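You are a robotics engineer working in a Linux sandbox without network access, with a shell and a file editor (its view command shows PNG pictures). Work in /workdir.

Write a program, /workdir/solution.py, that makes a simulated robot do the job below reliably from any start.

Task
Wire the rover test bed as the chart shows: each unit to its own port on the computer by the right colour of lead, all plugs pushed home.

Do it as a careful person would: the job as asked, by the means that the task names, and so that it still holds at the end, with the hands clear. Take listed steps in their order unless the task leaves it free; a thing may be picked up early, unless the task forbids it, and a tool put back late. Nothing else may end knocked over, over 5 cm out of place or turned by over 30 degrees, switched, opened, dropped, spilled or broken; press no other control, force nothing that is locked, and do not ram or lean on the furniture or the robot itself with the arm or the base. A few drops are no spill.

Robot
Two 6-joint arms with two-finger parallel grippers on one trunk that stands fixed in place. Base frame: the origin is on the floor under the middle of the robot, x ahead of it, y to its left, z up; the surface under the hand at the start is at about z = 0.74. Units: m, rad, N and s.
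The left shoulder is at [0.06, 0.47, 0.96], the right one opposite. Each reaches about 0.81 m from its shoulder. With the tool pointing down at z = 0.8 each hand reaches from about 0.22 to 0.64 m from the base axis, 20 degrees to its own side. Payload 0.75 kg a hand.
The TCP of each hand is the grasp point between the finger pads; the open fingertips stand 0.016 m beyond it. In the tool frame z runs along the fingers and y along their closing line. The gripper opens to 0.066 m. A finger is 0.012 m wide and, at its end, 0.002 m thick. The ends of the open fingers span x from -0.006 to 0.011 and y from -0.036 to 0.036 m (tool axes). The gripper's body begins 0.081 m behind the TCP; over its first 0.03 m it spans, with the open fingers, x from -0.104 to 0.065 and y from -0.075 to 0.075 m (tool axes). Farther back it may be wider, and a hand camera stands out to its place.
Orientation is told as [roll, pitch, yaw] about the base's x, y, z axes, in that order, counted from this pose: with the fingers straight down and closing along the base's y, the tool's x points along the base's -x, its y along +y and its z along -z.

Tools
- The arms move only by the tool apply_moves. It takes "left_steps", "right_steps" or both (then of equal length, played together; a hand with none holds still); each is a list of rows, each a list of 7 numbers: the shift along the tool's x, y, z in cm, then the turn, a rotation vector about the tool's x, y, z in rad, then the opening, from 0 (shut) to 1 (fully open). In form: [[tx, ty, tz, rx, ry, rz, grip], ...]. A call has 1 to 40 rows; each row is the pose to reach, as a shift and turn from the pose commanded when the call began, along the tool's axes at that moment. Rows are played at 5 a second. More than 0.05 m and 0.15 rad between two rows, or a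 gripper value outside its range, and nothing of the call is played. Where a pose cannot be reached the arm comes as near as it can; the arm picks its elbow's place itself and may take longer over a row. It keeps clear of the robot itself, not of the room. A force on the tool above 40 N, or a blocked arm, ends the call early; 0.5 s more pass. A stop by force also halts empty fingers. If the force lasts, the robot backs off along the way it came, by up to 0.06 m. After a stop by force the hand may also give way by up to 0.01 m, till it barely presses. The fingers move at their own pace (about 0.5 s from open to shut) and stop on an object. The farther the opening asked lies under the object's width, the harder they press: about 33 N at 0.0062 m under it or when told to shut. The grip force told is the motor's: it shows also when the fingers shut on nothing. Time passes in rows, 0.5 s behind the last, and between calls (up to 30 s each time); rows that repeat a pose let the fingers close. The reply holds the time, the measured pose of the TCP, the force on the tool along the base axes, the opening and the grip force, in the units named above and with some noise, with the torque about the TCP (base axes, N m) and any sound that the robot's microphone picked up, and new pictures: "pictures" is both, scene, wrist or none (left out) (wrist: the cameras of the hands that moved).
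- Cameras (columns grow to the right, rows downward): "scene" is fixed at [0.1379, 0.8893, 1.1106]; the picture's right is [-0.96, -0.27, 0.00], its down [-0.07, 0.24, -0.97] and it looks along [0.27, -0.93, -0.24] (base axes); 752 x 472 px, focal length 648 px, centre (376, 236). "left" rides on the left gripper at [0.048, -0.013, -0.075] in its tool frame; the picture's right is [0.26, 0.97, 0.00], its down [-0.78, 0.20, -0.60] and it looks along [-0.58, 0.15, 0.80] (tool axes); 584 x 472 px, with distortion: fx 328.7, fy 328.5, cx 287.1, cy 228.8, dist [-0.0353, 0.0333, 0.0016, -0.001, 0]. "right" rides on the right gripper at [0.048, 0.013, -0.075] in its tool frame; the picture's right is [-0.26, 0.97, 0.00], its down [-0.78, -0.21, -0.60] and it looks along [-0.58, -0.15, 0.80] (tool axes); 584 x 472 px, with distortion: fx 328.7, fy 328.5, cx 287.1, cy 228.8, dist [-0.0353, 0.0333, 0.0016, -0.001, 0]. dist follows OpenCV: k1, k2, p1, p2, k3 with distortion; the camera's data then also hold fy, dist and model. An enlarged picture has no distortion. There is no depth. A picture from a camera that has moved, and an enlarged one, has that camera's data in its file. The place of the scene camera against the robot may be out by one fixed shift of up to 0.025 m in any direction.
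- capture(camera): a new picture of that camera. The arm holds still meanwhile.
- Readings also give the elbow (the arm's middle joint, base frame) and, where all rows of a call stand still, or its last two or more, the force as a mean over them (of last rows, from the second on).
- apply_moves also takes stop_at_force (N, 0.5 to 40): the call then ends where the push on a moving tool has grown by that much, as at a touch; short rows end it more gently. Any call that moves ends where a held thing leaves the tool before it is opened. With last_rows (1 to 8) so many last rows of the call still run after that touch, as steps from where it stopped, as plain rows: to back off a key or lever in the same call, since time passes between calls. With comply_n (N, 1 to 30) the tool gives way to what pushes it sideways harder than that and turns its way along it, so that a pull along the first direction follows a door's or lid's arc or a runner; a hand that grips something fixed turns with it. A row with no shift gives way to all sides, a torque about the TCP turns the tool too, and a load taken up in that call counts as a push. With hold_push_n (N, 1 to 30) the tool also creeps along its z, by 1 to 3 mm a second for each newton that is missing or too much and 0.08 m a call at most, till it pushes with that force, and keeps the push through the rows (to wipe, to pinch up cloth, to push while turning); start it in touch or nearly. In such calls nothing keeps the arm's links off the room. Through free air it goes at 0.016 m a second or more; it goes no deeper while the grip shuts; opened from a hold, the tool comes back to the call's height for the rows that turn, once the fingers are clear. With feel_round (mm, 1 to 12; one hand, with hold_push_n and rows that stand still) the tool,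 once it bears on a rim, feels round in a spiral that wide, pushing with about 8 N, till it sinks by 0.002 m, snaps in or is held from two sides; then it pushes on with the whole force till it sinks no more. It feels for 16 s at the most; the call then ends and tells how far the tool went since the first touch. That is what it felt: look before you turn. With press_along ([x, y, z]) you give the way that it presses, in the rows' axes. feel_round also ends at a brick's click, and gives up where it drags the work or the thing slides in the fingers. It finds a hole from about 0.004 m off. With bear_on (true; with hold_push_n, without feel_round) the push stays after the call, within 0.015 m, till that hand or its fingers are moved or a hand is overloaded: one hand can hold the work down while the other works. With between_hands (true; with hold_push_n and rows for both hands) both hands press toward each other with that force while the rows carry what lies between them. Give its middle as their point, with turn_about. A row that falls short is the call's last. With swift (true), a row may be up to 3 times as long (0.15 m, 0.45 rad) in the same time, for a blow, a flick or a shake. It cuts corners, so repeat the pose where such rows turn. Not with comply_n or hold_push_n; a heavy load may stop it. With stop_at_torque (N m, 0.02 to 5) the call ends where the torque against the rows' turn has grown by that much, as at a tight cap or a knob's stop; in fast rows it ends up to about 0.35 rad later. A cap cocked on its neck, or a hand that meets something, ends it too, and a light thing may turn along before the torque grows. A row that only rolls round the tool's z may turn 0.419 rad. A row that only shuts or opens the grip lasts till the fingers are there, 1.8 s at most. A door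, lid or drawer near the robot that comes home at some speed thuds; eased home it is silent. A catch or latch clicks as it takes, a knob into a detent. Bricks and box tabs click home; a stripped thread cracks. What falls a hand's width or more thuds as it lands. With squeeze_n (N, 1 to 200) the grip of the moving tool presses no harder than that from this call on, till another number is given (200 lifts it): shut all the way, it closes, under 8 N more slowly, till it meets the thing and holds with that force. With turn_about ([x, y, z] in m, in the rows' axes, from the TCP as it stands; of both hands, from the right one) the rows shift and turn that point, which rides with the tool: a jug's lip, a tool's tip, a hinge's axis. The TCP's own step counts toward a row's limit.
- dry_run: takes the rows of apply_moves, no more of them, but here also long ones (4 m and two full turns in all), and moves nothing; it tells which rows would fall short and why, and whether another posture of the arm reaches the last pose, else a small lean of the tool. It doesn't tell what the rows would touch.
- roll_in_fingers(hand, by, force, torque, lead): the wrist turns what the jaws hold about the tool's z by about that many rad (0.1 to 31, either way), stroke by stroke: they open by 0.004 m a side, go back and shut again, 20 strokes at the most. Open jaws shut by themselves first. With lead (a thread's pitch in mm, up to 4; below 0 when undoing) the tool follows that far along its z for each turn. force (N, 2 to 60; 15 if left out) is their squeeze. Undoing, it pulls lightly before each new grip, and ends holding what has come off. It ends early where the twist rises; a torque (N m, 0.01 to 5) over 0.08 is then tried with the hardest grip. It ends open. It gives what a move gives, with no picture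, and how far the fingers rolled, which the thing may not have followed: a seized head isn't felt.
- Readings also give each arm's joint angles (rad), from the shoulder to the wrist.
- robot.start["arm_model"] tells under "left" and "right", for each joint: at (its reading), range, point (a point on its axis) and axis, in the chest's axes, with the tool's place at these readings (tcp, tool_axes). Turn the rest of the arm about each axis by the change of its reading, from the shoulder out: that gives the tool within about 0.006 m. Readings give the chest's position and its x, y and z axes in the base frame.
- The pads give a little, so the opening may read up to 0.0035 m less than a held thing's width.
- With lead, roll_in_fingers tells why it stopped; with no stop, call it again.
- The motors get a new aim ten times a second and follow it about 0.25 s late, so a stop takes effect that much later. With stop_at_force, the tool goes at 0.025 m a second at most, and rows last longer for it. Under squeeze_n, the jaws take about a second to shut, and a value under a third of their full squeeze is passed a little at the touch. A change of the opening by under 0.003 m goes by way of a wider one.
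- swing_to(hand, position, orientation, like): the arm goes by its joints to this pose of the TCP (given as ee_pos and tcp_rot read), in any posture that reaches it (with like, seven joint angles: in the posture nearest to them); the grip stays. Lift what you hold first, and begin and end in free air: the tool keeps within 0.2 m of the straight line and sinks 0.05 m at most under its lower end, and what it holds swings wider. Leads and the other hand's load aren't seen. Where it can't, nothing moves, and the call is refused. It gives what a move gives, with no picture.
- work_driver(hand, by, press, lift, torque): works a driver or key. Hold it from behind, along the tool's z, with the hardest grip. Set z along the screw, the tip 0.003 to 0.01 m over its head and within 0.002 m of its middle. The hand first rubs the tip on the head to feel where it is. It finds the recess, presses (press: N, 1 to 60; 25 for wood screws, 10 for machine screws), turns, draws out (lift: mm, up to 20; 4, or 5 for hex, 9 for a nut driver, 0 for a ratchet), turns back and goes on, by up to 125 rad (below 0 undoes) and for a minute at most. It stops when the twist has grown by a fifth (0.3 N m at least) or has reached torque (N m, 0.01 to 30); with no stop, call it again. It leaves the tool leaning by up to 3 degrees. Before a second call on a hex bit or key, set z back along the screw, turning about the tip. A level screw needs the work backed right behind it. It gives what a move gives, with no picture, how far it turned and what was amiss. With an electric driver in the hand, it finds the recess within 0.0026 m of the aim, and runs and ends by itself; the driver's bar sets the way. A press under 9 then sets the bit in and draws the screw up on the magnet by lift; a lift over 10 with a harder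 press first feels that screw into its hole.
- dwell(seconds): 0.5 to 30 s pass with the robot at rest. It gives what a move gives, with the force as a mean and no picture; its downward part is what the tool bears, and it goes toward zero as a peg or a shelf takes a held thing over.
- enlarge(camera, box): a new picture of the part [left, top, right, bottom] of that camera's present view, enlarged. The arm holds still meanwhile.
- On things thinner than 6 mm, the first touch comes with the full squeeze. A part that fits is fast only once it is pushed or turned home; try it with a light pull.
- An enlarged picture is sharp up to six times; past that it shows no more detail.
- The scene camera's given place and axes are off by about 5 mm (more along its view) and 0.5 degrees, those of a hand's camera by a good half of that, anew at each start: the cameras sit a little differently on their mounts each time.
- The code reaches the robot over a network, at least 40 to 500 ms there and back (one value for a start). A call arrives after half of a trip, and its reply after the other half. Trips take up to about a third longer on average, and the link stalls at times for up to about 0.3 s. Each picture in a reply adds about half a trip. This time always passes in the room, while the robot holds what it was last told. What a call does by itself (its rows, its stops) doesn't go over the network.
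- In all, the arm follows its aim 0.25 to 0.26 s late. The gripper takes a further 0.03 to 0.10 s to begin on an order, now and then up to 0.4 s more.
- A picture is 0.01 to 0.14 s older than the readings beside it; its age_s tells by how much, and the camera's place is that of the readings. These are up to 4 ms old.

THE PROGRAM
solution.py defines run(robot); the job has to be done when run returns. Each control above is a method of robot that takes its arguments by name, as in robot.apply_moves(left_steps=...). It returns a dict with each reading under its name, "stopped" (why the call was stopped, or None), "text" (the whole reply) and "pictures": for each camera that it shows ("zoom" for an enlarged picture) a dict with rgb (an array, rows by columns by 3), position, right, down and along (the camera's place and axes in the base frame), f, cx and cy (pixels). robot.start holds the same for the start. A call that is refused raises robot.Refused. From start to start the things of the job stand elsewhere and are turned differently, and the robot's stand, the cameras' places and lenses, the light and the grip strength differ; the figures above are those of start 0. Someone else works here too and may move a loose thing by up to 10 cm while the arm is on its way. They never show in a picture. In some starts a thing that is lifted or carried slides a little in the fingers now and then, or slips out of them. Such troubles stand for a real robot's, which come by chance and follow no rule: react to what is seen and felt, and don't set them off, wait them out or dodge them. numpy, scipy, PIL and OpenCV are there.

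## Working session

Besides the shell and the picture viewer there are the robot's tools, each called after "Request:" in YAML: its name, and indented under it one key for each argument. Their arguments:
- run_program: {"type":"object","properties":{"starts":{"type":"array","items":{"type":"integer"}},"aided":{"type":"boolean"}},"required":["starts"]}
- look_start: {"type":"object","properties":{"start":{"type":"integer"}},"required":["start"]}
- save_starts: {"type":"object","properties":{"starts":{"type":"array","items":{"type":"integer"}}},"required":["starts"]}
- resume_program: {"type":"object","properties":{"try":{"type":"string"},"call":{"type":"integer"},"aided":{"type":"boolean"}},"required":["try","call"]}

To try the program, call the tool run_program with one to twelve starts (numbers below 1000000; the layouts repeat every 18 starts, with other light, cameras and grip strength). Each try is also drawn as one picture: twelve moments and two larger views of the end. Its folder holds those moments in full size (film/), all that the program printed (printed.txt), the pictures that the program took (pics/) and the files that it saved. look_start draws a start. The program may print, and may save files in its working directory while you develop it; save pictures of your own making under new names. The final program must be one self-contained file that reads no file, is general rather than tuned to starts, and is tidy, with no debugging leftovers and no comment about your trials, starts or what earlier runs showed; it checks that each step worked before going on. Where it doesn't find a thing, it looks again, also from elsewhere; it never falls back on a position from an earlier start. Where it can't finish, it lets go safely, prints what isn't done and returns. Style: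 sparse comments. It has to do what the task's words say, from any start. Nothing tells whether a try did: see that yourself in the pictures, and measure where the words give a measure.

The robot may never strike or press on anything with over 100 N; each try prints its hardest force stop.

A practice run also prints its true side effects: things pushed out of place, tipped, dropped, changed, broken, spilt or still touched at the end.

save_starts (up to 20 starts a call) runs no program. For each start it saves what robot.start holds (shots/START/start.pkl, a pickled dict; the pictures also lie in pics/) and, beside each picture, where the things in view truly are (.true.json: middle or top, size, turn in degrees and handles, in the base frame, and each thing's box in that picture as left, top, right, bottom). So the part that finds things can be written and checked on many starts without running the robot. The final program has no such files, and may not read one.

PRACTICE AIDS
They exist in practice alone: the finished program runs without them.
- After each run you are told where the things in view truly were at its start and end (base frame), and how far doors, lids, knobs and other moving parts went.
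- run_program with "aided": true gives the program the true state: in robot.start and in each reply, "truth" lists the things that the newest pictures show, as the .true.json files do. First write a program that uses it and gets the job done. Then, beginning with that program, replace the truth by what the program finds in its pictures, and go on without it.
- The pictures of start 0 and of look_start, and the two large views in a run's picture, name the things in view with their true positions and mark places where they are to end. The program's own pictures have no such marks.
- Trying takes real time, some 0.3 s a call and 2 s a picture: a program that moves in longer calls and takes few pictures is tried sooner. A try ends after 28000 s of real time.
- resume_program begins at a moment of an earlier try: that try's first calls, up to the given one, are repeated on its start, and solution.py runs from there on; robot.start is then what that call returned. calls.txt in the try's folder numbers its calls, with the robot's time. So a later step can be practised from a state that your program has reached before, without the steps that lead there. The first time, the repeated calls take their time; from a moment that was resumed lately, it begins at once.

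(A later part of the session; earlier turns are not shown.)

```bash
cd /workdir; sed -n 330,650p solution.py
```

```text
    looks[[0, -1]] = looks[:, [0, -1]] = 0
    spots = [(-20, y, 0, 1) for y in range(-360, 361, 30)]
    for name, box in UNITS.items():
        kind = 0 if box.dark else 2 if name == "radio" else 1
        for y in np.linspace(box.y - box.half + 8, box.y + box.half - 8, box.half // 11):
            spots += [(0, y, 18, kind), (0, y, 68, kind), (35, y, box.top, kind), (box.depth - 8, y, box.top, kind)]
    spots = np.array(spots, float)
    places = np.mgrid[400:700:10, -300:301:10, :1].reshape(3, -1).T + TABLE * EZ
    found = []
    for yaw in np.arange(-30, 31, 3) * DEG:
        points = apply(pose(turn=yaw * EZ), spots[:, :3]) + places[:, None]
        values = sample(looks, view.project(apply(inverse(camera), points)))
        score = values[:, np.arange(len(spots)), spots[:, 3].astype(int)].sum(1)
        found.append((score.max(), pose(places[score.argmax()], yaw * EZ)))
    return [bed for _, bed in sorted(found, key=lambda item: -item[0])[:3]]


def socket_share(fit, socket):
    own = np.abs(fit.outline[:, :3] - (0, socket.y, SOCKET_Z)).max(1) < 15
    return fit.matched[own].sum() / max(30, own.sum())


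# Tool frame: the corners of a finger, with y counted from its inner face.
TIP_REAR, TIP_FRONT, TIP_OUTER = np.array([(8, -0.13, 15.5), (-1.67, -0.25, 15.18), (8, 1.68, 15.5)])
FRONT_SLOPE, REAR_SLOPE = np.array([(-0.359, 0.101, -1), (0.203, 0.437, -1)])
FINGER = np.array([TIP_REAR, TIP_FRONT, TIP_OUTER, TIP_FRONT + 66 * FRONT_SLOPE, TIP_OUTER + 42 * REAR_SLOPE,
                   (16.5, 4, -26.5)])
KNUCKLE = np.array([(x, y, z) for x, z in ((18, -24), (25, -36), (25, -56), (-22, -56)) for y in (7, 45)], float)
HOUSING = np.vstack([np.mgrid[-104:65:12j, -75:75:11j, -111:-81:2j].reshape(3, -1).T,
                     np.mgrid[-104:45:7j, -50:50:5j, -200:-140:3j].reshape(3, -1).T,
                     np.mgrid[40:62:2j, -35:35:6j, -70:-69].reshape(3, -1).T])
PINCH = np.array([3.2, 0, 14.0])
FULL_OPENING, PICK_OPENING = 66.0, 29.0
DOWN = np.diag([-1.0, 1, -1])


def on_finger(points, side, width):
    return np.asarray(points) * (1, side, 1) + side * width / 2 * EY


def hand_points(width):
    finger = np.vstack([np.linspace(FINGER[:3], FINGER[[5, 3, 4]], 8).reshape(-1, 3), KNUCKLE])
    return np.vstack([on_finger(finger, 1, width), on_finger(finger, -1, width), HOUSING])


def hand_pose(pinch, yaw, lean):
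    """The tool's pose with the fingertips at a point, turned by yaw and pointing forward by lean."""
    return pose(pinch, yaw * EZ) @ pose(turn=-lean * EY) @ pose(turn=DOWN) @ pose(-PINCH)


def finger_outline(width):
    edges = ((TIP_REAR, TIP_FRONT, (0, -1, 0.3)), (TIP_FRONT, TIP_FRONT + 40 * FRONT_SLOPE, (-0.3, -1, 0)),
             (TIP_OUTER, TIP_OUTER + 25 * REAR_SLOPE, EX))
    rows = []
    for side, (a, b, bright) in itertools.product((1, -1), edges):
        ends = on_finger([a + 0.08 * (b - a), b + 0.08 * (a - b)], side, width)
        rows.append(segment(*ends, on_finger(bright, side, 0), STEP, np.linalg.norm(b - a) / 24))
    return np.vstack(rows)


def cover(view, mask, points, margin):
    """Clears the mask on the hull of the points (camera frame) and about margin mm around it."""
    if points[:, 2].min() > 5:
        hull = cv2.convexHull(np.clip(view.project(points), -9999, 9999).astype(np.int32))
        cv2.fillConvexPoly(mask, hull, 0)
        cv2.polylines(mask, [hull], True, 0, max(1, int(2 * margin * view.f / points[:, 2].max())))


JOINTS = [0, 1, 3, 4, 5, 6]


class Chain:
    """Kinematics of one arm in the base frame."""

    def __init__(self, model, chest):
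        points = np.array(model["point"])[JOINTS] * 1000
        upper = points[2] - points[1]
        self.limits = np.array(model["range"])[JOINTS]
        mirror = -np.sign(model["axis"][0][2])
        self.signs = np.array([mirror, 1, 1, mirror, 1, mirror])
        self.shoulder = points[1] + chest
        self.upper, self.fore = np.linalg.norm(upper), np.linalg.norm(points[4] - points[2])
        self.hand = np.linalg.norm(np.array(model["tcp"]) * 1000 - points[4])
        self.bend = np.arctan2(upper @ np.cross(model["axis"][1], EZ), upper[2]) - model["at"][1]

    def forward(self, q):
        R, place, axes, points = np.eye(3), self.shoulder, [], []
        angles = q * self.signs + (0, self.bend, -self.bend, 0, 0, 0)
        for axis, angle, link in zip((-EZ, EY, EY, -EZ, EY, -EZ), angles, (0, self.upper, self.fore, 0, self.hand, 0)):
            axes.append(R @ axis)
            points.append(place)
            R = R @ cv2.Rodrigues(axis * angle)[0]
            place = place + link * R[:, 2]
        return pose(place, R), np.c_[np.cross(axes, place - points), axes].T * self.signs

    def solve(self, target):
        """The elbow-up postures for a pose, without regard to the joints' limits."""
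        x, y, z = apply(target, -self.hand * EZ) - self.shoulder
        cosine = (x * x + y * y + z * z - self.upper ** 2 - self.fore ** 2) / (2 * self.upper * self.fore)
        waist, elbow = np.arctan2(y, x), np.arccos(np.clip(cosine, -1, 1))
        shoulder = np.arctan2(np.hypot(x, y), z) - np.arctan2(np.sin(elbow), self.upper / self.fore + np.cos(elbow))
        R = pose(turn=-(shoulder + elbow) * EY) @ pose(turn=-waist * EZ) @ target
        wrists = [(-np.arctan2(s * R[1, 2], s * R[0, 2]), s * np.arccos(np.clip(R[2, 2], -1, 1)),
                   -np.arctan2(s * R[2, 1], -s * R[2, 0])) for s in (1, -1)]
        return [self.signs * (-waist, shoulder - self.bend, elbow + self.bend, *wrist) for wrist in wrists]

    def room(self, q):
        """How far a posture is from a joint's limit or from a stretched elbow."""
        left = np.minimum(q - self.limits[:, 0], self.limits[:, 1] - q) * (1, 1, 1, 0.25, 1, 0.25)
        return min(left.min(), (q[2] - self.bend - 0.2) / 3)

    def place(self, position, q):
        """Brings the tool to a position by the first three joints."""
        q = q.copy()
        for _ in range(8):
            T, J = self.forward(q)
            J = J[:3, :3]
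            q[:3] += np.linalg.solve(J.T @ J + 100 * np.eye(3), J.T @ (position - T[:3, 3]))
        return q


class Trouble(Exception):
    """A step did not work."""


class Arm:
    """One arm, moved in the bed frame.

    A Kalman filter holds the bed's pose, the joints' fixed errors and their passing slack. Each joint
    trails its aim by lag + band in the direction of its travel; both are learnt and made up for.
    """

    SLACK = np.array([0.15, 0.15, 0.2, 0.8, 0.5, 0.8]) * DEG
    STIFFNESS = np.array([70, 260, 190, 27, 72, 20]) * 1000.0  # N mm per rad
    STAND = (-300, -700, 0), (182, 700, 833)

    def __init__(self, robot, side):
        self.robot, self.side, self.sign = robot, side, 1 if side == "left" else -1
        self.chain = Chain(robot.start["arm_model"][side], np.array(robot.start["chest position"]) * 1000)
        self.heard = ""
        self.read(robot.start)
        self.aim, self.aim_q = self.chain.forward(self.q)[0], self.q.copy()
        self.opening, self.held, self.obstacles = FULL_OPENING, None, []
        picture = robot.start["pictures"][side]
        self.lens = View(picture)
        axes = Rotation.from_matrix(np.array([picture[key] for key in ("right", "down", "along")]).T).as_matrix()
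        self.mount = inverse(self.aim) @ pose(np.array(picture["position"]) * 1000, axes)
        self.friction = np.c_[np.zeros(6), (0.0055, 0.011, 0.007, 0.0025, 0.002, 0.0045)]
        self.friction_doubt = np.array([np.diag([0.01, 0.2 * band]) ** 2 for band in self.friction[:, 1]])
        self.bed, self.errors, self.slack = np.eye(4), np.zeros(6), np.zeros(6)
        self.doubt = np.diag(np.r_[40, 40, 8, 0.004, 0.004, 0.1, np.array([1, 1, 1, 2, 2, 2]) * DEG, self.SLACK] ** 2)

    def read(self, reply):
        self.reply = reply
        self.heard += str(reply.get("heard", ""))
        self.width = reply[self.side + "_grip_width"] * 1000
        self.force = np.array(reply[self.side + "_contact_force"])
        q = np.array(reply[self.side + "_joint angles"])[JOINTS]
        T, J = self.chain.forward(q)
        turn = Rotation.from_euler("xyz", reply[self.side + "_tcp_rot"]).as_matrix() @ DOWN
        error = np.r_[np.array(reply[self.side + "_ee_pos"]) * 1000 - T[:3, 3], rotvec(turn @ T[:3, :3].T)]
        W = weights(0.1, 0.1, 0.1, 0.002, 0.002, 0.002)
        self.q = q + np.linalg.solve(J.T @ W @ J + np.eye(6) / 0.0007 ** 2, J.T @ W @ error)

    def tool_at(self, q):
        return inverse(self.bed) @ self.chain.forward(q + self.errors + self.slack)[0]

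    @property
    def tool(self):
        return self.tool_at(self.q)

    @property
    def camera(self):
        return self.tool @ self.mount

    def joints_for(self, target, near):
        postures = [q - self.errors - self.slack for q in self.chain.solve(self.bed @ target)]
        return min((q for q in postures if self.chain.room(q) > 0.025), default=None,
                   key=lambda q: np.abs(q - near).sum() + 20 * np.abs(q[[3, 5]]).clip(2.3).sum())

    def clearance(self, tool, width, held=None):
        points = hand_points(width)
        if held is not None:
            points = np.vstack([points, apply(held, corners((-28, -8, -7), (8, 8, 7)))])
        points = apply(tool, points)
        gaps = [box_distance(apply(self.bed, points), *self.STAND).min()]
        if self.obstacles:
            gaps.append(box_distance(points[:, None], *np.swapaxes(self.obstacles, 0, 1)).min())
        return min(gaps)

    def strain(self, tool, width=PICK_OPENING):
        """The cost of working at a pose: 0 where it is easy, infinite where it is barred."""
        q = self.joints_for(tool, np.zeros(6))
        room = -1 if q is None else self.chain.room(q)
        if room < 0.045 or self.clearance(tool, width) < 1:
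            return np.inf
        return (max(0, 0.13 - room) / 0.06) ** 2 + (max(0, 0.4 - abs(q[4])) / 0.15) ** 2

    def bed_jacobian(self):
        T, J = self.chain.forward(self.q + self.errors + self.slack)
        J[:3] += np.cross(J[3:].T, self.bed[:3, 3] - T[:3, 3]).T
        J = -np.kron(np.eye(2), self.bed[:3, :3].T) @ J
        return np.c_[np.eye(6), J, J]

    def expect_bed(self):
        """The bed's pose in the camera frame and how firmly that is known."""
        H = self.bed_jacobian()
        return inverse(self.camera), np.linalg.inv(H @ self.doubt @ H.T + np.diag([0.1] * 3 + [1e-6] * 3))

    def learn_bed(self, fit):
        H = self.bed_jacobian()
        noise = np.linalg.inv(fit.information / 8 + weights(300, 300, 300, 1, 1, 1))
        gain = self.doubt @ H.T @ np.linalg.inv(H @ self.doubt @ H.T + noise)
        bed, errors, slack, step = self.bed, self.errors, self.slack, np.zeros(18)
        for _ in range(3):
            step = gain @ (offset(self.camera @ fit.pose) + H @ step)
            self.bed, self.errors, self.slack = moved(bed, step), errors + step[6:12], slack + step[12:]
        kept = np.eye(18) - gain @ H
        doubt = kept @ self.doubt @ kept.T + gain @ noise @ gain.T
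        self.doubt = (doubt + doubt.T) / 2
        self.loosen(0.01)

    def loosen(self, share):
        keep = np.r_[np.ones(12), 1 - share * np.ones(6)]
        self.slack = self.slack * keep[12:]
        self.doubt = self.doubt * np.outer(keep, keep)
        self.doubt[12:, 12:] += np.diag((1 - keep[12:] ** 2) * self.SLACK ** 2)

    def learn_friction(self, travel, way, run):
        for j, P in enumerate(self.friction_doubt):
            P[0, 0] += (0.0002 + 0.004 * np.abs(travel)[:3].sum()) ** 2
            h = np.array([1, way[j]])
            miss = self.aim_q[j] - self.q[j] - h @ self.friction[j]
            if way[j] and (run[j] > 0.004 or travel[j] * way[j] > 0.0005 or miss * way[j] > 0):
                gain = P @ h / (h @ P @ h + (0.0015 + 0.02 * min(run[j], 0.1)) ** 2)
                self.friction[j] += gain * np.clip(miss, -0.03, 0.03)
                P -= np.outer(gain, h @ P)
        self.friction[:, 1] = np.clip(self.friction[:, 1], 0, 0.03)

    def aim_here(self):
        self.aim, self.aim_q, self.friction[:, 0] = self.chain.forward(self.q)[0], self.q, 0
        self.friction_doubt[:, 0, 0] += 0.015 ** 2

    def play(self, aims):
        """Sends joint aims as rows; tells whether all of them were reached."""
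        before, whole = self.q, True
        for first in range(0, len(aims), 40):
            poses = [self.chain.forward(q)[0] for q in aims[first:first + 40]]
            grip = self.opening / FULL_OPENING
            rows = [(offset(inverse(self.aim) @ T) / (10, 10, 10, 1, 1, 1)).tolist() + [grip] for T in poses]
            try:
                self.read(self.robot.apply_moves(**{self.side + "_steps": rows}, pictures="none"))
                self.aim, whole = poses[-1], not self.reply["stopped"] and "short by" not in self.reply["text"]
            except self.robot.Refused as refusal:
                print(f"A move was refused: {refusal}")
                whole = False
            if not whole:
                self.aim_here()
                break
        self.aim_q = min(self.chain.solve(self.aim), key=lambda q: np.abs(wrap(q - self.q)).sum())
        self.aim_q = self.q + wrap(self.aim_q - self.q)
        travel = np.abs(self.q - before)
        self.loosen(1 - np.exp(-travel / 0.3 - travel.sum() / 2))
        return whole

    def follow(self, path, touching=False, load=0.0):
        """Runs along joint readings, aiming ahead of each joint by what its friction holds back."""
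        lag, band = self.friction.T
        aims, before, way, run = [self.aim_q], self.q, np.zeros(6), np.zeros(6)
        for last, q in zip([before] + path, path):
            now = np.where(np.abs(q - last) > 0.00025, np.sign(q - last), way)
            way, run = now, np.where(now == way, run, 0) + np.abs(q - last)
            aim = q + lag + way * band + load
            gap = offset(inverse(self.chain.forward(aims[-1])[0]) @ self.chain.forward(aim)[0])
            n = 1 + int(max(np.linalg.norm(gap[:3]) / 45, np.linalg.norm(gap[3:]) / 0.135))
            aims += list(np.linspace(aims[-1], aim, n + 1)[1:])
        if not self.play(aims[1:] + aims[-1:]):
            raise Trouble("the arm was stopped on its way")
        if not touching:
            self.learn_friction(self.q - before, way, run)

    def route(self, targets, pace):
        path, known = [self.q], self.errors + self.slack
        for target in targets:
            start, goal = path[-1], self.joints_for(target, path[-1])
            if goal is None:
                raise Trouble("a pose is out of reach")
            a, b = (self.chain.forward(q + known)[0][:3, 3] for q in (start, goal))
            n = 1 + int(max(np.linalg.norm(b - a) / pace, np.abs(goal - start).max() / 0.12))
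            for t in np.arange(1, n + 1) / n:
                path.append(self.chain.place(a + t * (b - a), start + t * (goal - start) + known) - known)
        return path[1:]

    def go(self, *targets, pace=8.0, touching=False):
        self.follow(self.route(targets, pace), touching)

    def press(self, target, point, force):
        """Aims past a pose in such a way that a point of the tool pushes along the bed's x and not sideways."""
        T, J = self.chain.forward(self.q)
        push = force * self.bed[:3, 0]
        torques = J.T @ np.r_[push, np.cross(T[:3, :3] @ point, push)]
        self.follow(self.route([target], 4), True, torques / self.STIFFNESS)

    def travel(self, target, pace=32.0, lifts=(0, 25, 60, 120)):
        """Goes to a pose by the first of these ways that keeps clear of the bed."""
        ends, load = (self.tool, target), (max(self.width, self.opening), self.held)
        wanted = min(10, *(self.clearance(T, *load) - 1 for T in ends))
        for lift in lifts:
            stops = [pose((-0.4 * lift, 0, lift)) @ T for T in ends if lift and T[2, 3] < 200]
            path = self.route([T for T in stops if self.joints_for(T, self.q) is not None] + [target], pace)
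            if all(self.chain.room(q) > 0.01 and self.clearance(self.tool_at(q), *load) >= wanted for q in path):
                return self.follow(self.swing_over(path))
        raise Trouble("there is no clear way")

    def swing_over(self, path):
        """Rows do not lead through a straight wrist: does a path up to just past that and gives the rest."""
        bends = np.array([q[4] for q in path]) * np.sign(self.q[4])
        if bends.min() > -0.03:
            return path
        first, last = np.argmax(bends < 0.05), np.argmax(bends <= max(-0.05, bends.min()))
        if first:
```

View /workdir/runs/041_start204/film.png

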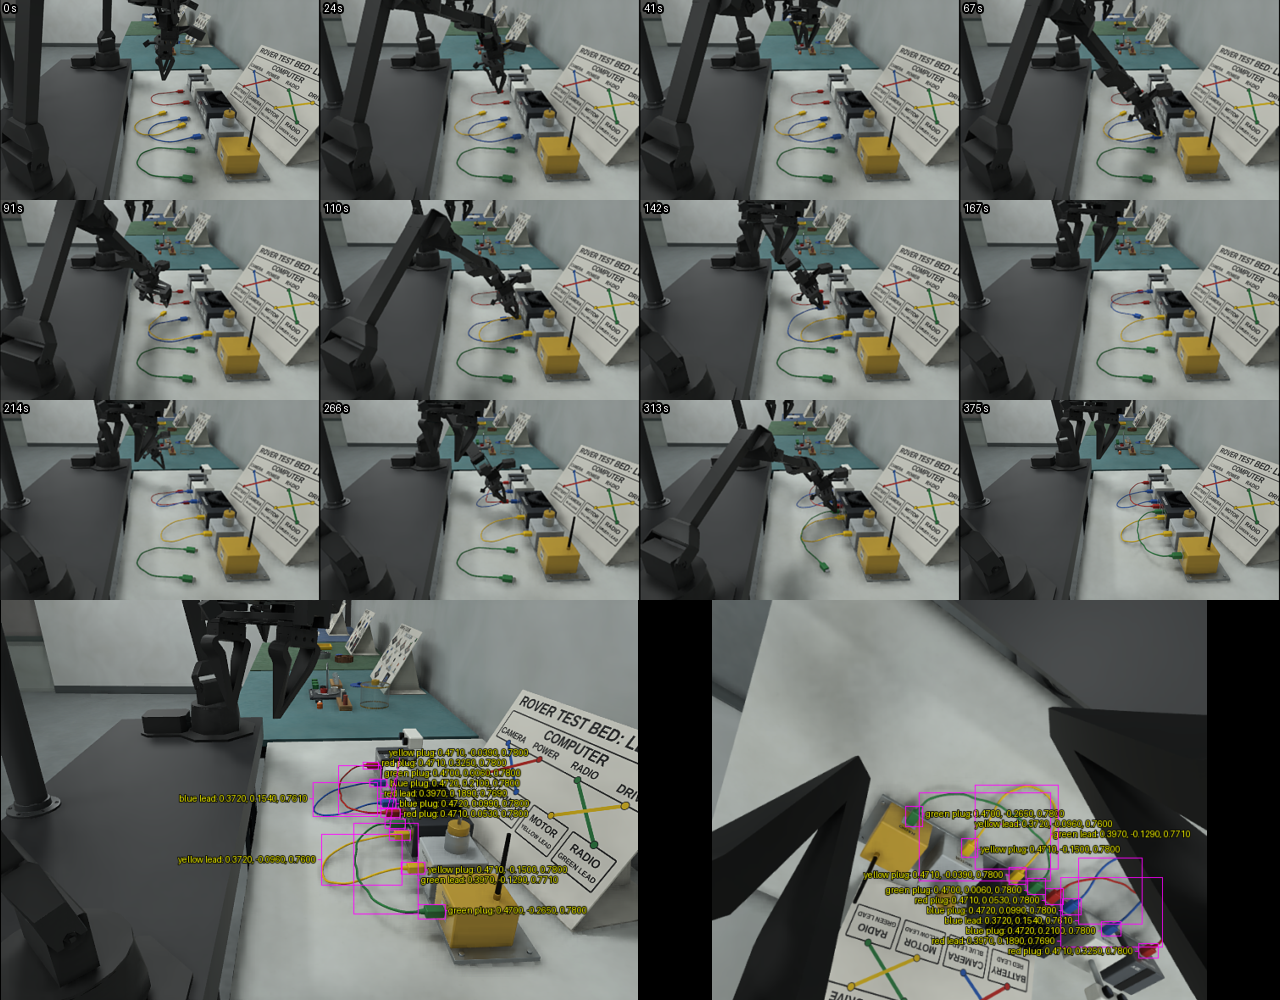

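Request:
run_program:
  starts: [360,361,362,363,364,365,366,367,368,369,370,371]

```text
start 360: the program ran to its end; ended at 436 s after 303 calls; force stops 0; side effects: none; picture: runs/042_start360/film.png
truly, at the start (base frame, m): blue lead middle [0.254, -0.024, 0.746]; blue plug middle [0.343, 0.059, 0.747], turned -80.0 degrees; blue plug middle [0.367, -0.069, 0.747], turned -79.0 degrees; red lead middle [0.314, 0.266, 0.743]; red plug middle [0.426, 0.31, 0.747], turned -102.0 degrees; red plug middle [0.399, 0.182, 0.747], turned -102.0 degrees; green lead middle [0.324, -0.081, 0.743]; green plug middle [0.431, -0.028, 0.747], turned -97.0 degrees; green plug middle [0.415, -0.157, 0.747], turned -97.0 degrees; yellow lead middle [0.261, 0.072, 0.743]; yellow plug middle [0.358, 0.142, 0.747], turned -87.0 degrees; yellow plug middle [0.364, 0.012, 0.747], turned -87.0 degrees
truly, at the end (base frame, m): blue lead middle [0.372, 0.203, 0.76]; blue plug middle [0.472, 0.26, 0.78], turned -90.0 degrees; blue plug middle [0.472, 0.149, 0.78], turned -90.0 degrees; red lead middle [0.398, 0.239, 0.768]; red plug middle [0.471, 0.375, 0.78], turned -90.0 degrees; red plug middle [0.471, 0.103, 0.78], turned -91.0 degrees; green lead middle [0.398, -0.078, 0.767]; green plug middle [0.47, 0.057, 0.78], turned -90.0 degrees; green plug middle [0.47, -0.215, 0.781], turned -91.0 degrees; yellow lead middle [0.372, -0.045, 0.761]; yellow plug middle [0.471, 0.011, 0.78], turned -90.0 degrees; yellow plug middle [0.471, -0.1, 0.78], turned -90.0 degrees
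All eight plugs are home.

start 361: the program ran to its end; ended at 461 s after 308 calls; force stops 0; side effects: none; picture: runs/042_start361/film.png
truly, at the start (base frame, m): blue lead middle [0.299, -0.107, 0.744]; blue plug middle [0.361, -0.003, 0.747], turned -61.0 degrees; blue plug middle [0.421, -0.119, 0.747], turned -65.0 degrees; red lead middle [0.305, 0.34, 0.743]; red plug middle [0.425, 0.344, 0.747], turned -121.0 degrees; red plug middle [0.358, 0.233, 0.747], turned -121.0 degrees; green lead middle [0.334, -0.118, 0.743]; green plug middle [0.441, -0.055, 0.747], turned -92.0 degrees; green plug middle [0.425, -0.187, 0.747], turned -88.0 degrees; yellow lead middle [0.334, 0.144, 0.743]; yellow plug middle [0.425, 0.23, 0.747], turned -83.0 degrees; yellow plug middle [0.44, 0.1, 0.747], turned -83.0 degrees
truly, at the end (base frame, m): blue lead middle [0.422, 0.154, 0.761]; blue plug middle [0.522, 0.21, 0.78], turned -90.0 degrees; blue plug middle [0.522, 0.099, 0.78], turned -90.0 degrees; red lead middle [0.448, 0.19, 0.766]; red plug middle [0.521, 0.325, 0.78], turned -90.0 degrees; red plug middle [0.521, 0.053, 0.78], turned -91.0 degrees; green lead middle [0.448, -0.128, 0.771]; green plug middle [0.52, 0.007, 0.78], turned -90.0 degrees; green plug middle [0.52, -0.265, 0.781], turned -90.0 degrees; yellow lead middle [0.422, -0.103, 0.76]; yellow plug middle [0.521, -0.039, 0.78], turned -90.0 degrees; yellow plug middle [0.521, -0.15, 0.78], turned -90.0 degrees
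All eight plugs are home.

start 362: the program ran to its end; ended at 415 s after 315 calls; force stops 0; side effects: none; picture: runs/042_start362/film.png
truly, at the start (base frame, m): blue lead middle [0.281, -0.103, 0.743]; blue plug middle [0.398, -0.073, 0.747], turned -108.0 degrees; blue plug middle [0.358, -0.197, 0.747], turned -108.0 degrees; red lead middle [0.341, 0.311, 0.743]; red plug middle [0.457, 0.343, 0.747], turned -108.0 degrees; red plug middle [0.417, 0.219, 0.747], turned -108.0 degrees; green lead middle [0.344, -0.332, 0.743]; green plug middle [0.461, -0.315, 0.747], turned -115.0 degrees; green plug middle [0.408, -0.433, 0.747], turned -115.0 degrees; yellow lead middle [0.275, 0.071, 0.743]; yellow plug middle [0.353, 0.162, 0.747], turned -73.0 degrees; yellow plug middle [0.39, 0.038, 0.747], turned -73.0 degrees
truly, at the end (base frame, m): blue lead middle [0.372, 0.104, 0.761]; blue plug middle [0.472, 0.16, 0.78], turned -90.0 degrees; blue plug middle [0.472, 0.049, 0.78], turned -90.0 degrees; red lead middle [0.398, 0.139, 0.766]; red plug middle [0.471, 0.275, 0.78], turned -90.0 degrees; red plug middle [0.471, 0.003, 0.78], turned -91.0 degrees; green lead middle [0.397, -0.179, 0.771]; green plug middle [0.47, -0.044, 0.78], turned -89.0 degrees; green plug middle [0.47, -0.315, 0.78], turned -90.0 degrees; yellow lead middle [0.372, -0.145, 0.76]; yellow plug middle [0.471, -0.089, 0.78], turned -90.0 degrees; yellow plug middle [0.471, -0.2, 0.78], turned -90.0 degrees
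A step did not work: a pose is out of reach.
All eight plugs are home.

start 363: the program ran to its end; ended at 483 s after 325 calls; force stops 0; side effects: none; picture: runs/042_start363/film.png
truly, at the start (base frame, m): blue lead middle [0.357, 0.023, 0.743]; blue plug middle [0.455, 0.093, 0.747], turned -87.0 degrees; blue plug middle [0.462, -0.037, 0.747], turned -87.0 degrees; red lead middle [0.266, 0.374, 0.743]; red plug middle [0.344, 0.47, 0.747], turned -64.0 degrees; red plug middle [0.368, 0.365, 0.747], turned -57.0 degrees; green lead middle [0.25, -0.004, 0.742]; green plug middle [0.361, 0.04, 0.747], turned -102.0 degrees; green plug middle [0.335, -0.087, 0.747], turned -101.0 degrees; yellow lead middle [0.348, 0.252, 0.743]; yellow plug middle [0.461, 0.302, 0.747], turned -92.0 degrees; yellow plug middle [0.434, 0.179, 0.747], turned -96.0 degrees
truly, at the end (base frame, m): blue lead middle [0.424, 0.244, 0.76]; blue plug middle [0.522, 0.31, 0.78], turned -89.0 degrees; blue plug middle [0.522, 0.199, 0.78], turned -89.0 degrees; red lead middle [0.447, 0.289, 0.771]; red plug middle [0.52, 0.425, 0.78], turned -90.0 degrees; red plug middle [0.521, 0.153, 0.78], turned -91.0 degrees; green lead middle [0.449, -0.028, 0.765]; green plug middle [0.52, 0.107, 0.78], turned -90.0 degrees; green plug middle [0.521, -0.165, 0.78], turned -90.0 degrees; yellow lead middle [0.422, 0.004, 0.76]; yellow plug middle [0.521, 0.061, 0.78], turned -90.0 degrees; yellow plug middle [0.521, -0.05, 0.78], turned -90.0 degrees
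A step did not work: the green plug is not seen well.
All eight plugs are home.

start 364: the program ran to its end; ended at 536 s after 368 calls; force stops 0; side effects: none; picture: runs/042_start364/film.png
truly, at the start (base frame, m): blue lead middle [0.381, 0.017, 0.743]; blue plug middle [0.487, 0.074, 0.747], turned -94.0 degrees; blue plug middle [0.478, -0.056, 0.747], turned -94.0 degrees; red lead middle [0.345, 0.218, 0.743]; red plug middle [0.432, 0.299, 0.747], turned -80.0 degrees; red plug middle [0.455, 0.171, 0.747], turned -80.0 degrees; green lead middle [0.284, -0.148, 0.743]; green plug middle [0.325, -0.036, 0.747], turned -53.0 degrees; green plug middle [0.403, -0.141, 0.747], turned -53.0 degrees; yellow lead middle [0.277, 0.157, 0.744]; yellow plug middle [0.377, 0.224, 0.747], turned -89.0 degrees; yellow plug middle [0.378, 0.094, 0.747], turned -89.0 degrees
truly, at the end (base frame, m): blue lead middle [0.422, 0.204, 0.76]; blue plug middle [0.522, 0.26, 0.78], turned -90.0 degrees; blue plug middle [0.522, 0.149, 0.78], turned -90.0 degrees; red lead middle [0.447, 0.239, 0.771]; red plug middle [0.521, 0.375, 0.78], turned -90.0 degrees; red plug middle [0.521, 0.103, 0.78], turned -91.0 degrees; green lead middle [0.448, -0.079, 0.767]; green plug middle [0.52, 0.057, 0.78], turned -89.0 degrees; green plug middle [0.52, -0.215, 0.78], turned -90.0 degrees; yellow lead middle [0.422, -0.043, 0.761]; yellow plug middle [0.521, 0.011, 0.78], turned -90.0 degrees; yellow plug middle [0.521, -0.1, 0.78], turned -90.0 degrees
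All eight plugs are home.

start 365: the program ran to its end; ended at 452 s after 326 calls; force stops 0; side effects: none; picture: runs/042_start365/film.png
truly, at the start (base frame, m): blue lead middle [0.329, -0.165, 0.744]; blue plug middle [0.402, -0.068, 0.747], turned -70.0 degrees; blue plug middle [0.447, -0.19, 0.747], turned -69.0 degrees; red lead middle [0.28, 0.111, 0.743]; red plug middle [0.357, 0.202, 0.747], turned -73.0 degrees; red plug middle [0.395, 0.078, 0.747], turned -73.0 degrees; green lead middle [0.375, -0.314, 0.743]; green plug middle [0.469, -0.24, 0.747], turned -85.0 degrees; green plug middle [0.481, -0.37, 0.747], turned -85.0 degrees; yellow lead middle [0.361, -0.063, 0.743]; yellow plug middle [0.448, 0.019, 0.747], turned -80.0 degrees; yellow plug middle [0.471, -0.109, 0.747], turned -80.0 degrees
truly, at the end (base frame, m): blue lead middle [0.422, 0.103, 0.761]; blue plug middle [0.522, 0.16, 0.78], turned -90.0 degrees; blue plug middle [0.522, 0.049, 0.78], turned -90.0 degrees; red lead middle [0.448, 0.14, 0.766]; red plug middle [0.521, 0.275, 0.78], turned -90.0 degrees; red plug middle [0.521, 0.003, 0.78], turned -90.0 degrees; green lead middle [0.448, -0.178, 0.77]; green plug middle [0.521, -0.043, 0.78], turned -90.0 degrees; green plug middle [0.521, -0.315, 0.78], turned -90.0 degrees; yellow lead middle [0.422, -0.144, 0.759]; yellow plug middle [0.521, -0.089, 0.78], turned -90.0 degrees; yellow plug middle [0.521, -0.2, 0.78], turned -90.0 degrees
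All eight plugs are home.

start 366: the program ran to its end; ended at 414 s after 266 calls; force stops 0; side effects: none; picture: runs/042_start366/film.png
truly, at the start (base frame, m): blue lead middle [0.331, -0.073, 0.743]; blue plug middle [0.417, 0.011, 0.747], turned -79.0 degrees; blue plug middle [0.445, -0.116, 0.747], turned -78.0 degrees; red lead middle [0.343, 0.216, 0.743]; red plug middle [0.438, 0.289, 0.747], turned -85.0 degrees; red plug middle [0.448, 0.159, 0.747], turned -85.0 degrees; green lead middle [0.296, -0.23, 0.743]; green plug middle [0.408, -0.191, 0.747], turned -104.0 degrees; green plug middle [0.378, -0.317, 0.747], turned -104.0 degrees; yellow lead middle [0.279, -0.037, 0.744]; yellow plug middle [0.333, 0.063, 0.747], turned -64.0 degrees; yellow plug middle [0.4, -0.039, 0.747], turned -62.0 degrees
truly, at the end (base frame, m): blue lead middle [0.372, 0.154, 0.761]; blue plug middle [0.472, 0.21, 0.78], turned -90.0 degrees; blue plug middle [0.472, 0.099, 0.78], turned -90.0 degrees; red lead middle [0.398, 0.188, 0.768]; red plug middle [0.471, 0.325, 0.78], turned -90.0 degrees; red plug middle [0.471, 0.053, 0.78], turned -90.0 degrees; green lead middle [0.398, -0.129, 0.771]; green plug middle [0.47, 0.007, 0.78], turned -90.0 degrees; green plug middle [0.471, -0.265, 0.78], turned -90.0 degrees; yellow lead middle [0.372, -0.095, 0.76]; yellow plug middle [0.471, -0.039, 0.78], turned -90.0 degrees; yellow plug middle [0.471, -0.15, 0.78], turned -89.0 degrees
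All eight plugs are home.

start 367: the program ran to its end; ended at 446 s after 300 calls; force stops 0; side effects: none; picture: runs/042_start367/film.png
truly, at the start (base frame, m): blue lead middle [0.3, -0.064, 0.744]; blue plug middle [0.338, 0.06, 0.747], turned -48.0 degrees; blue plug middle [0.424, -0.069, 0.747], turned -57.0 degrees; red lead middle [0.364, 0.335, 0.743]; red plug middle [0.408, 0.446, 0.747], turned -54.0 degrees; red plug middle [0.483, 0.34, 0.747], turned -54.0 degrees; green lead middle [0.286, -0.067, 0.743]; green plug middle [0.399, -0.023, 0.747], turned -96.0 degrees; green plug middle [0.372, -0.148, 0.747], turned -101.0 degrees; yellow lead middle [0.346, 0.265, 0.744]; yellow plug middle [0.464, 0.279, 0.747], turned -117.0 degrees; yellow plug middle [0.408, 0.162, 0.747], turned -117.0 degrees
truly, at the end (base frame, m): blue lead middle [0.422, 0.203, 0.76]; blue plug middle [0.522, 0.26, 0.78], turned -91.0 degrees; blue plug middle [0.522, 0.149, 0.78], turned -90.0 degrees; red lead middle [0.447, 0.239, 0.77]; red plug middle [0.521, 0.375, 0.78], turned -90.0 degrees; red plug middle [0.521, 0.103, 0.78], turned -91.0 degrees; green lead middle [0.447, -0.078, 0.773]; green plug middle [0.52, 0.057, 0.78], turned -89.0 degrees; green plug middle [0.52, -0.215, 0.78], turned -90.0 degrees; yellow lead middle [0.423, -0.041, 0.761]; yellow plug middle [0.52, 0.011, 0.781], turned -90.0 degrees; yellow plug middle [0.521, -0.1, 0.78], turned -90.0 degrees
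All eight plugs are home.

start 368: the program ran to its end; ended at 541 s after 379 calls; force stops 0; side effects: none; picture: runs/042_start368/film.png
truly, at the start (base frame, m): blue lead middle [0.372, -0.136, 0.743]; blue plug middle [0.448, -0.064, 0.747], turned -71.0 degrees; blue plug middle [0.491, -0.187, 0.747], turned -71.0 degrees; red lead middle [0.261, 0.133, 0.743]; red plug middle [0.338, 0.224, 0.747], turned -73.0 degrees; red plug middle [0.376, 0.099, 0.747], turned -74.0 degrees; green lead middle [0.317, -0.15, 0.744]; green plug middle [0.438, -0.126, 0.747], turned -114.0 degrees; green plug middle [0.384, -0.245, 0.747], turned -114.0 degrees; yellow lead middle [0.265, 0.003, 0.743]; yellow plug middle [0.379, 0.042, 0.747], turned -104.0 degrees; yellow plug middle [0.347, -0.084, 0.747], turned -104.0 degrees
truly, at the end (base frame, m): blue lead middle [0.428, 0.127, 0.761]; blue plug middle [0.522, 0.16, 0.78], turned -90.0 degrees; blue plug middle [0.522, 0.049, 0.78], turned -90.0 degrees; red lead middle [0.448, 0.139, 0.765]; red plug middle [0.52, 0.275, 0.78], turned -90.0 degrees; red plug middle [0.521, 0.003, 0.78], turned -90.0 degrees; green lead middle [0.448, -0.18, 0.768]; green plug middle [0.52, -0.043, 0.78], turned -89.0 degrees; green plug middle [0.52, -0.315, 0.78], turned -90.0 degrees; yellow lead middle [0.422, -0.145, 0.759]; yellow plug middle [0.52, -0.089, 0.78], turned -89.0 degrees; yellow plug middle [0.521, -0.2, 0.78], turned -90.0 degrees
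A step did not work: another lead came up with the plug.
A step did not work: another lead came up with the plug.
All eight plugs are home.

start 369: the program ran to its end; ended at 528 s after 393 calls; force stops 0; side effects: none; picture: runs/042_start369/film.png
truly, at the start (base frame, m): blue lead middle [0.336, -0.146, 0.743]; blue plug middle [0.427, -0.066, 0.747], turned -81.0 degrees; blue plug middle [0.447, -0.194, 0.747], turned -81.0 degrees; red lead middle [0.387, 0.144, 0.744]; red plug middle [0.446, 0.246, 0.747], turned -67.0 degrees; red plug middle [0.511, 0.124, 0.747], turned -68.0 degrees; green lead middle [0.426, -0.44, 0.743]; green plug middle [0.471, -0.329, 0.747], turned -55.0 degrees; green plug middle [0.545, -0.436, 0.747], turned -55.0 degrees; yellow lead middle [0.351, 0.145, 0.743]; yellow plug middle [0.457, 0.193, 0.747], turned -99.0 degrees; yellow plug middle [0.443, 0.064, 0.747], turned -99.0 degrees
truly, at the end (base frame, m): blue lead middle [0.422, 0.104, 0.762]; blue plug middle [0.522, 0.16, 0.78], turned -90.0 degrees; blue plug middle [0.522, 0.049, 0.781], turned -90.0 degrees; red lead middle [0.462, 0.122, 0.771]; red plug middle [0.521, 0.275, 0.78], turned -89.0 degrees; red plug middle [0.521, 0.003, 0.78], turned -89.0 degrees; green lead middle [0.448, -0.179, 0.77]; green plug middle [0.52, -0.043, 0.78], turned -89.0 degrees; green plug middle [0.52, -0.315, 0.78], turned -90.0 degrees; yellow lead middle [0.461, -0.087, 0.766]; yellow plug middle [0.521, -0.088, 0.78], turned -92.0 degrees; yellow plug middle [0.521, -0.199, 0.78], turned -92.0 degrees
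A step did not work: another lead came up with the plug.
A step did not work: another lead came up with the plug.
All eight plugs are home.

start 370: the program ran to its end; ended at 417 s after 278 calls; force stops 0; side effects: none; picture: runs/042_start370/film.png
truly, at the start (base frame, m): blue lead middle [0.382, -0.108, 0.743]; blue plug middle [0.425, 0.005, 0.747], turned -53.0 degrees; blue plug middle [0.503, -0.099, 0.747], turned -53.0 degrees; red lead middle [0.335, 0.378, 0.743]; red plug middle [0.455, 0.381, 0.747], turned -122.0 degrees; red plug middle [0.386, 0.27, 0.747], turned -122.0 degrees; green lead middle [0.265, -0.264, 0.743]; green plug middle [0.353, -0.183, 0.747], turned -80.0 degrees; green plug middle [0.375, -0.311, 0.747], turned -80.0 degrees; yellow lead middle [0.302, 0.074, 0.743]; yellow plug middle [0.359, 0.179, 0.747], turned -62.0 degrees; yellow plug middle [0.421, 0.065, 0.747], turned -62.0 degrees
truly, at the end (base frame, m): blue lead middle [0.422, 0.154, 0.76]; blue plug middle [0.522, 0.21, 0.78], turned -90.0 degrees; blue plug middle [0.522, 0.099, 0.78], turned -90.0 degrees; red lead middle [0.447, 0.189, 0.771]; red plug middle [0.521, 0.325, 0.78], turned -90.0 degrees; red plug middle [0.521, 0.053, 0.78], turned -90.0 degrees; green lead middle [0.447, -0.129, 0.771]; green plug middle [0.52, 0.007, 0.78], turned -90.0 degrees; green plug middle [0.52, -0.265, 0.78], turned -91.0 degrees; yellow lead middle [0.422, -0.095, 0.76]; yellow plug middle [0.521, -0.039, 0.78], turned -90.0 degrees; yellow plug middle [0.521, -0.15, 0.78], turned -90.0 degrees
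All eight plugs are home.

start 371: the program ran to its end; ended at 526 s after 307 calls; force stops 0; side effects: none; picture: runs/042_start371/film.png
truly, at the start (base frame, m): blue lead middle [0.397, -0.046, 0.743]; blue plug middle [0.493, 0.016, 0.747], turned -84.0 degrees; blue plug middle [0.506, -0.114, 0.747], turned -84.0 degrees; red lead middle [0.338, 0.387, 0.743]; red plug middle [0.411, 0.482, 0.747], turned -71.0 degrees; red plug middle [0.454, 0.359, 0.747], turned -71.0 degrees; green lead middle [0.348, -0.223, 0.743]; green plug middle [0.412, -0.122, 0.747], turned -66.0 degrees; green plug middle [0.466, -0.24, 0.747], turned -66.0 degrees; yellow lead middle [0.39, 0.167, 0.743]; yellow plug middle [0.504, 0.205, 0.747], turned -104.0 degrees; yellow plug middle [0.472, 0.079, 0.747], turned -104.0 degrees
truly, at the end (base frame, m): blue lead middle [0.423, 0.268, 0.76]; blue plug middle [0.523, 0.31, 0.78], turned -90.0 degrees; blue plug middle [0.522, 0.199, 0.78], turned -90.0 degrees; red lead middle [0.447, 0.289, 0.771]; red plug middle [0.521, 0.425, 0.781], turned -90.0 degrees; red plug middle [0.521, 0.153, 0.78], turned -90.0 degrees; green lead middle [0.447, -0.029, 0.771]; green plug middle [0.52, 0.107, 0.78], turned -89.0 degrees; green plug middle [0.52, -0.165, 0.78], turned -90.0 degrees; yellow lead middle [0.422, 0.006, 0.76]; yellow plug middle [0.521, 0.061, 0.78], turned -90.0 degrees; yellow plug middle [0.521, -0.05, 0.78], turned -90.0 degrees
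All eight plugs are home.
```

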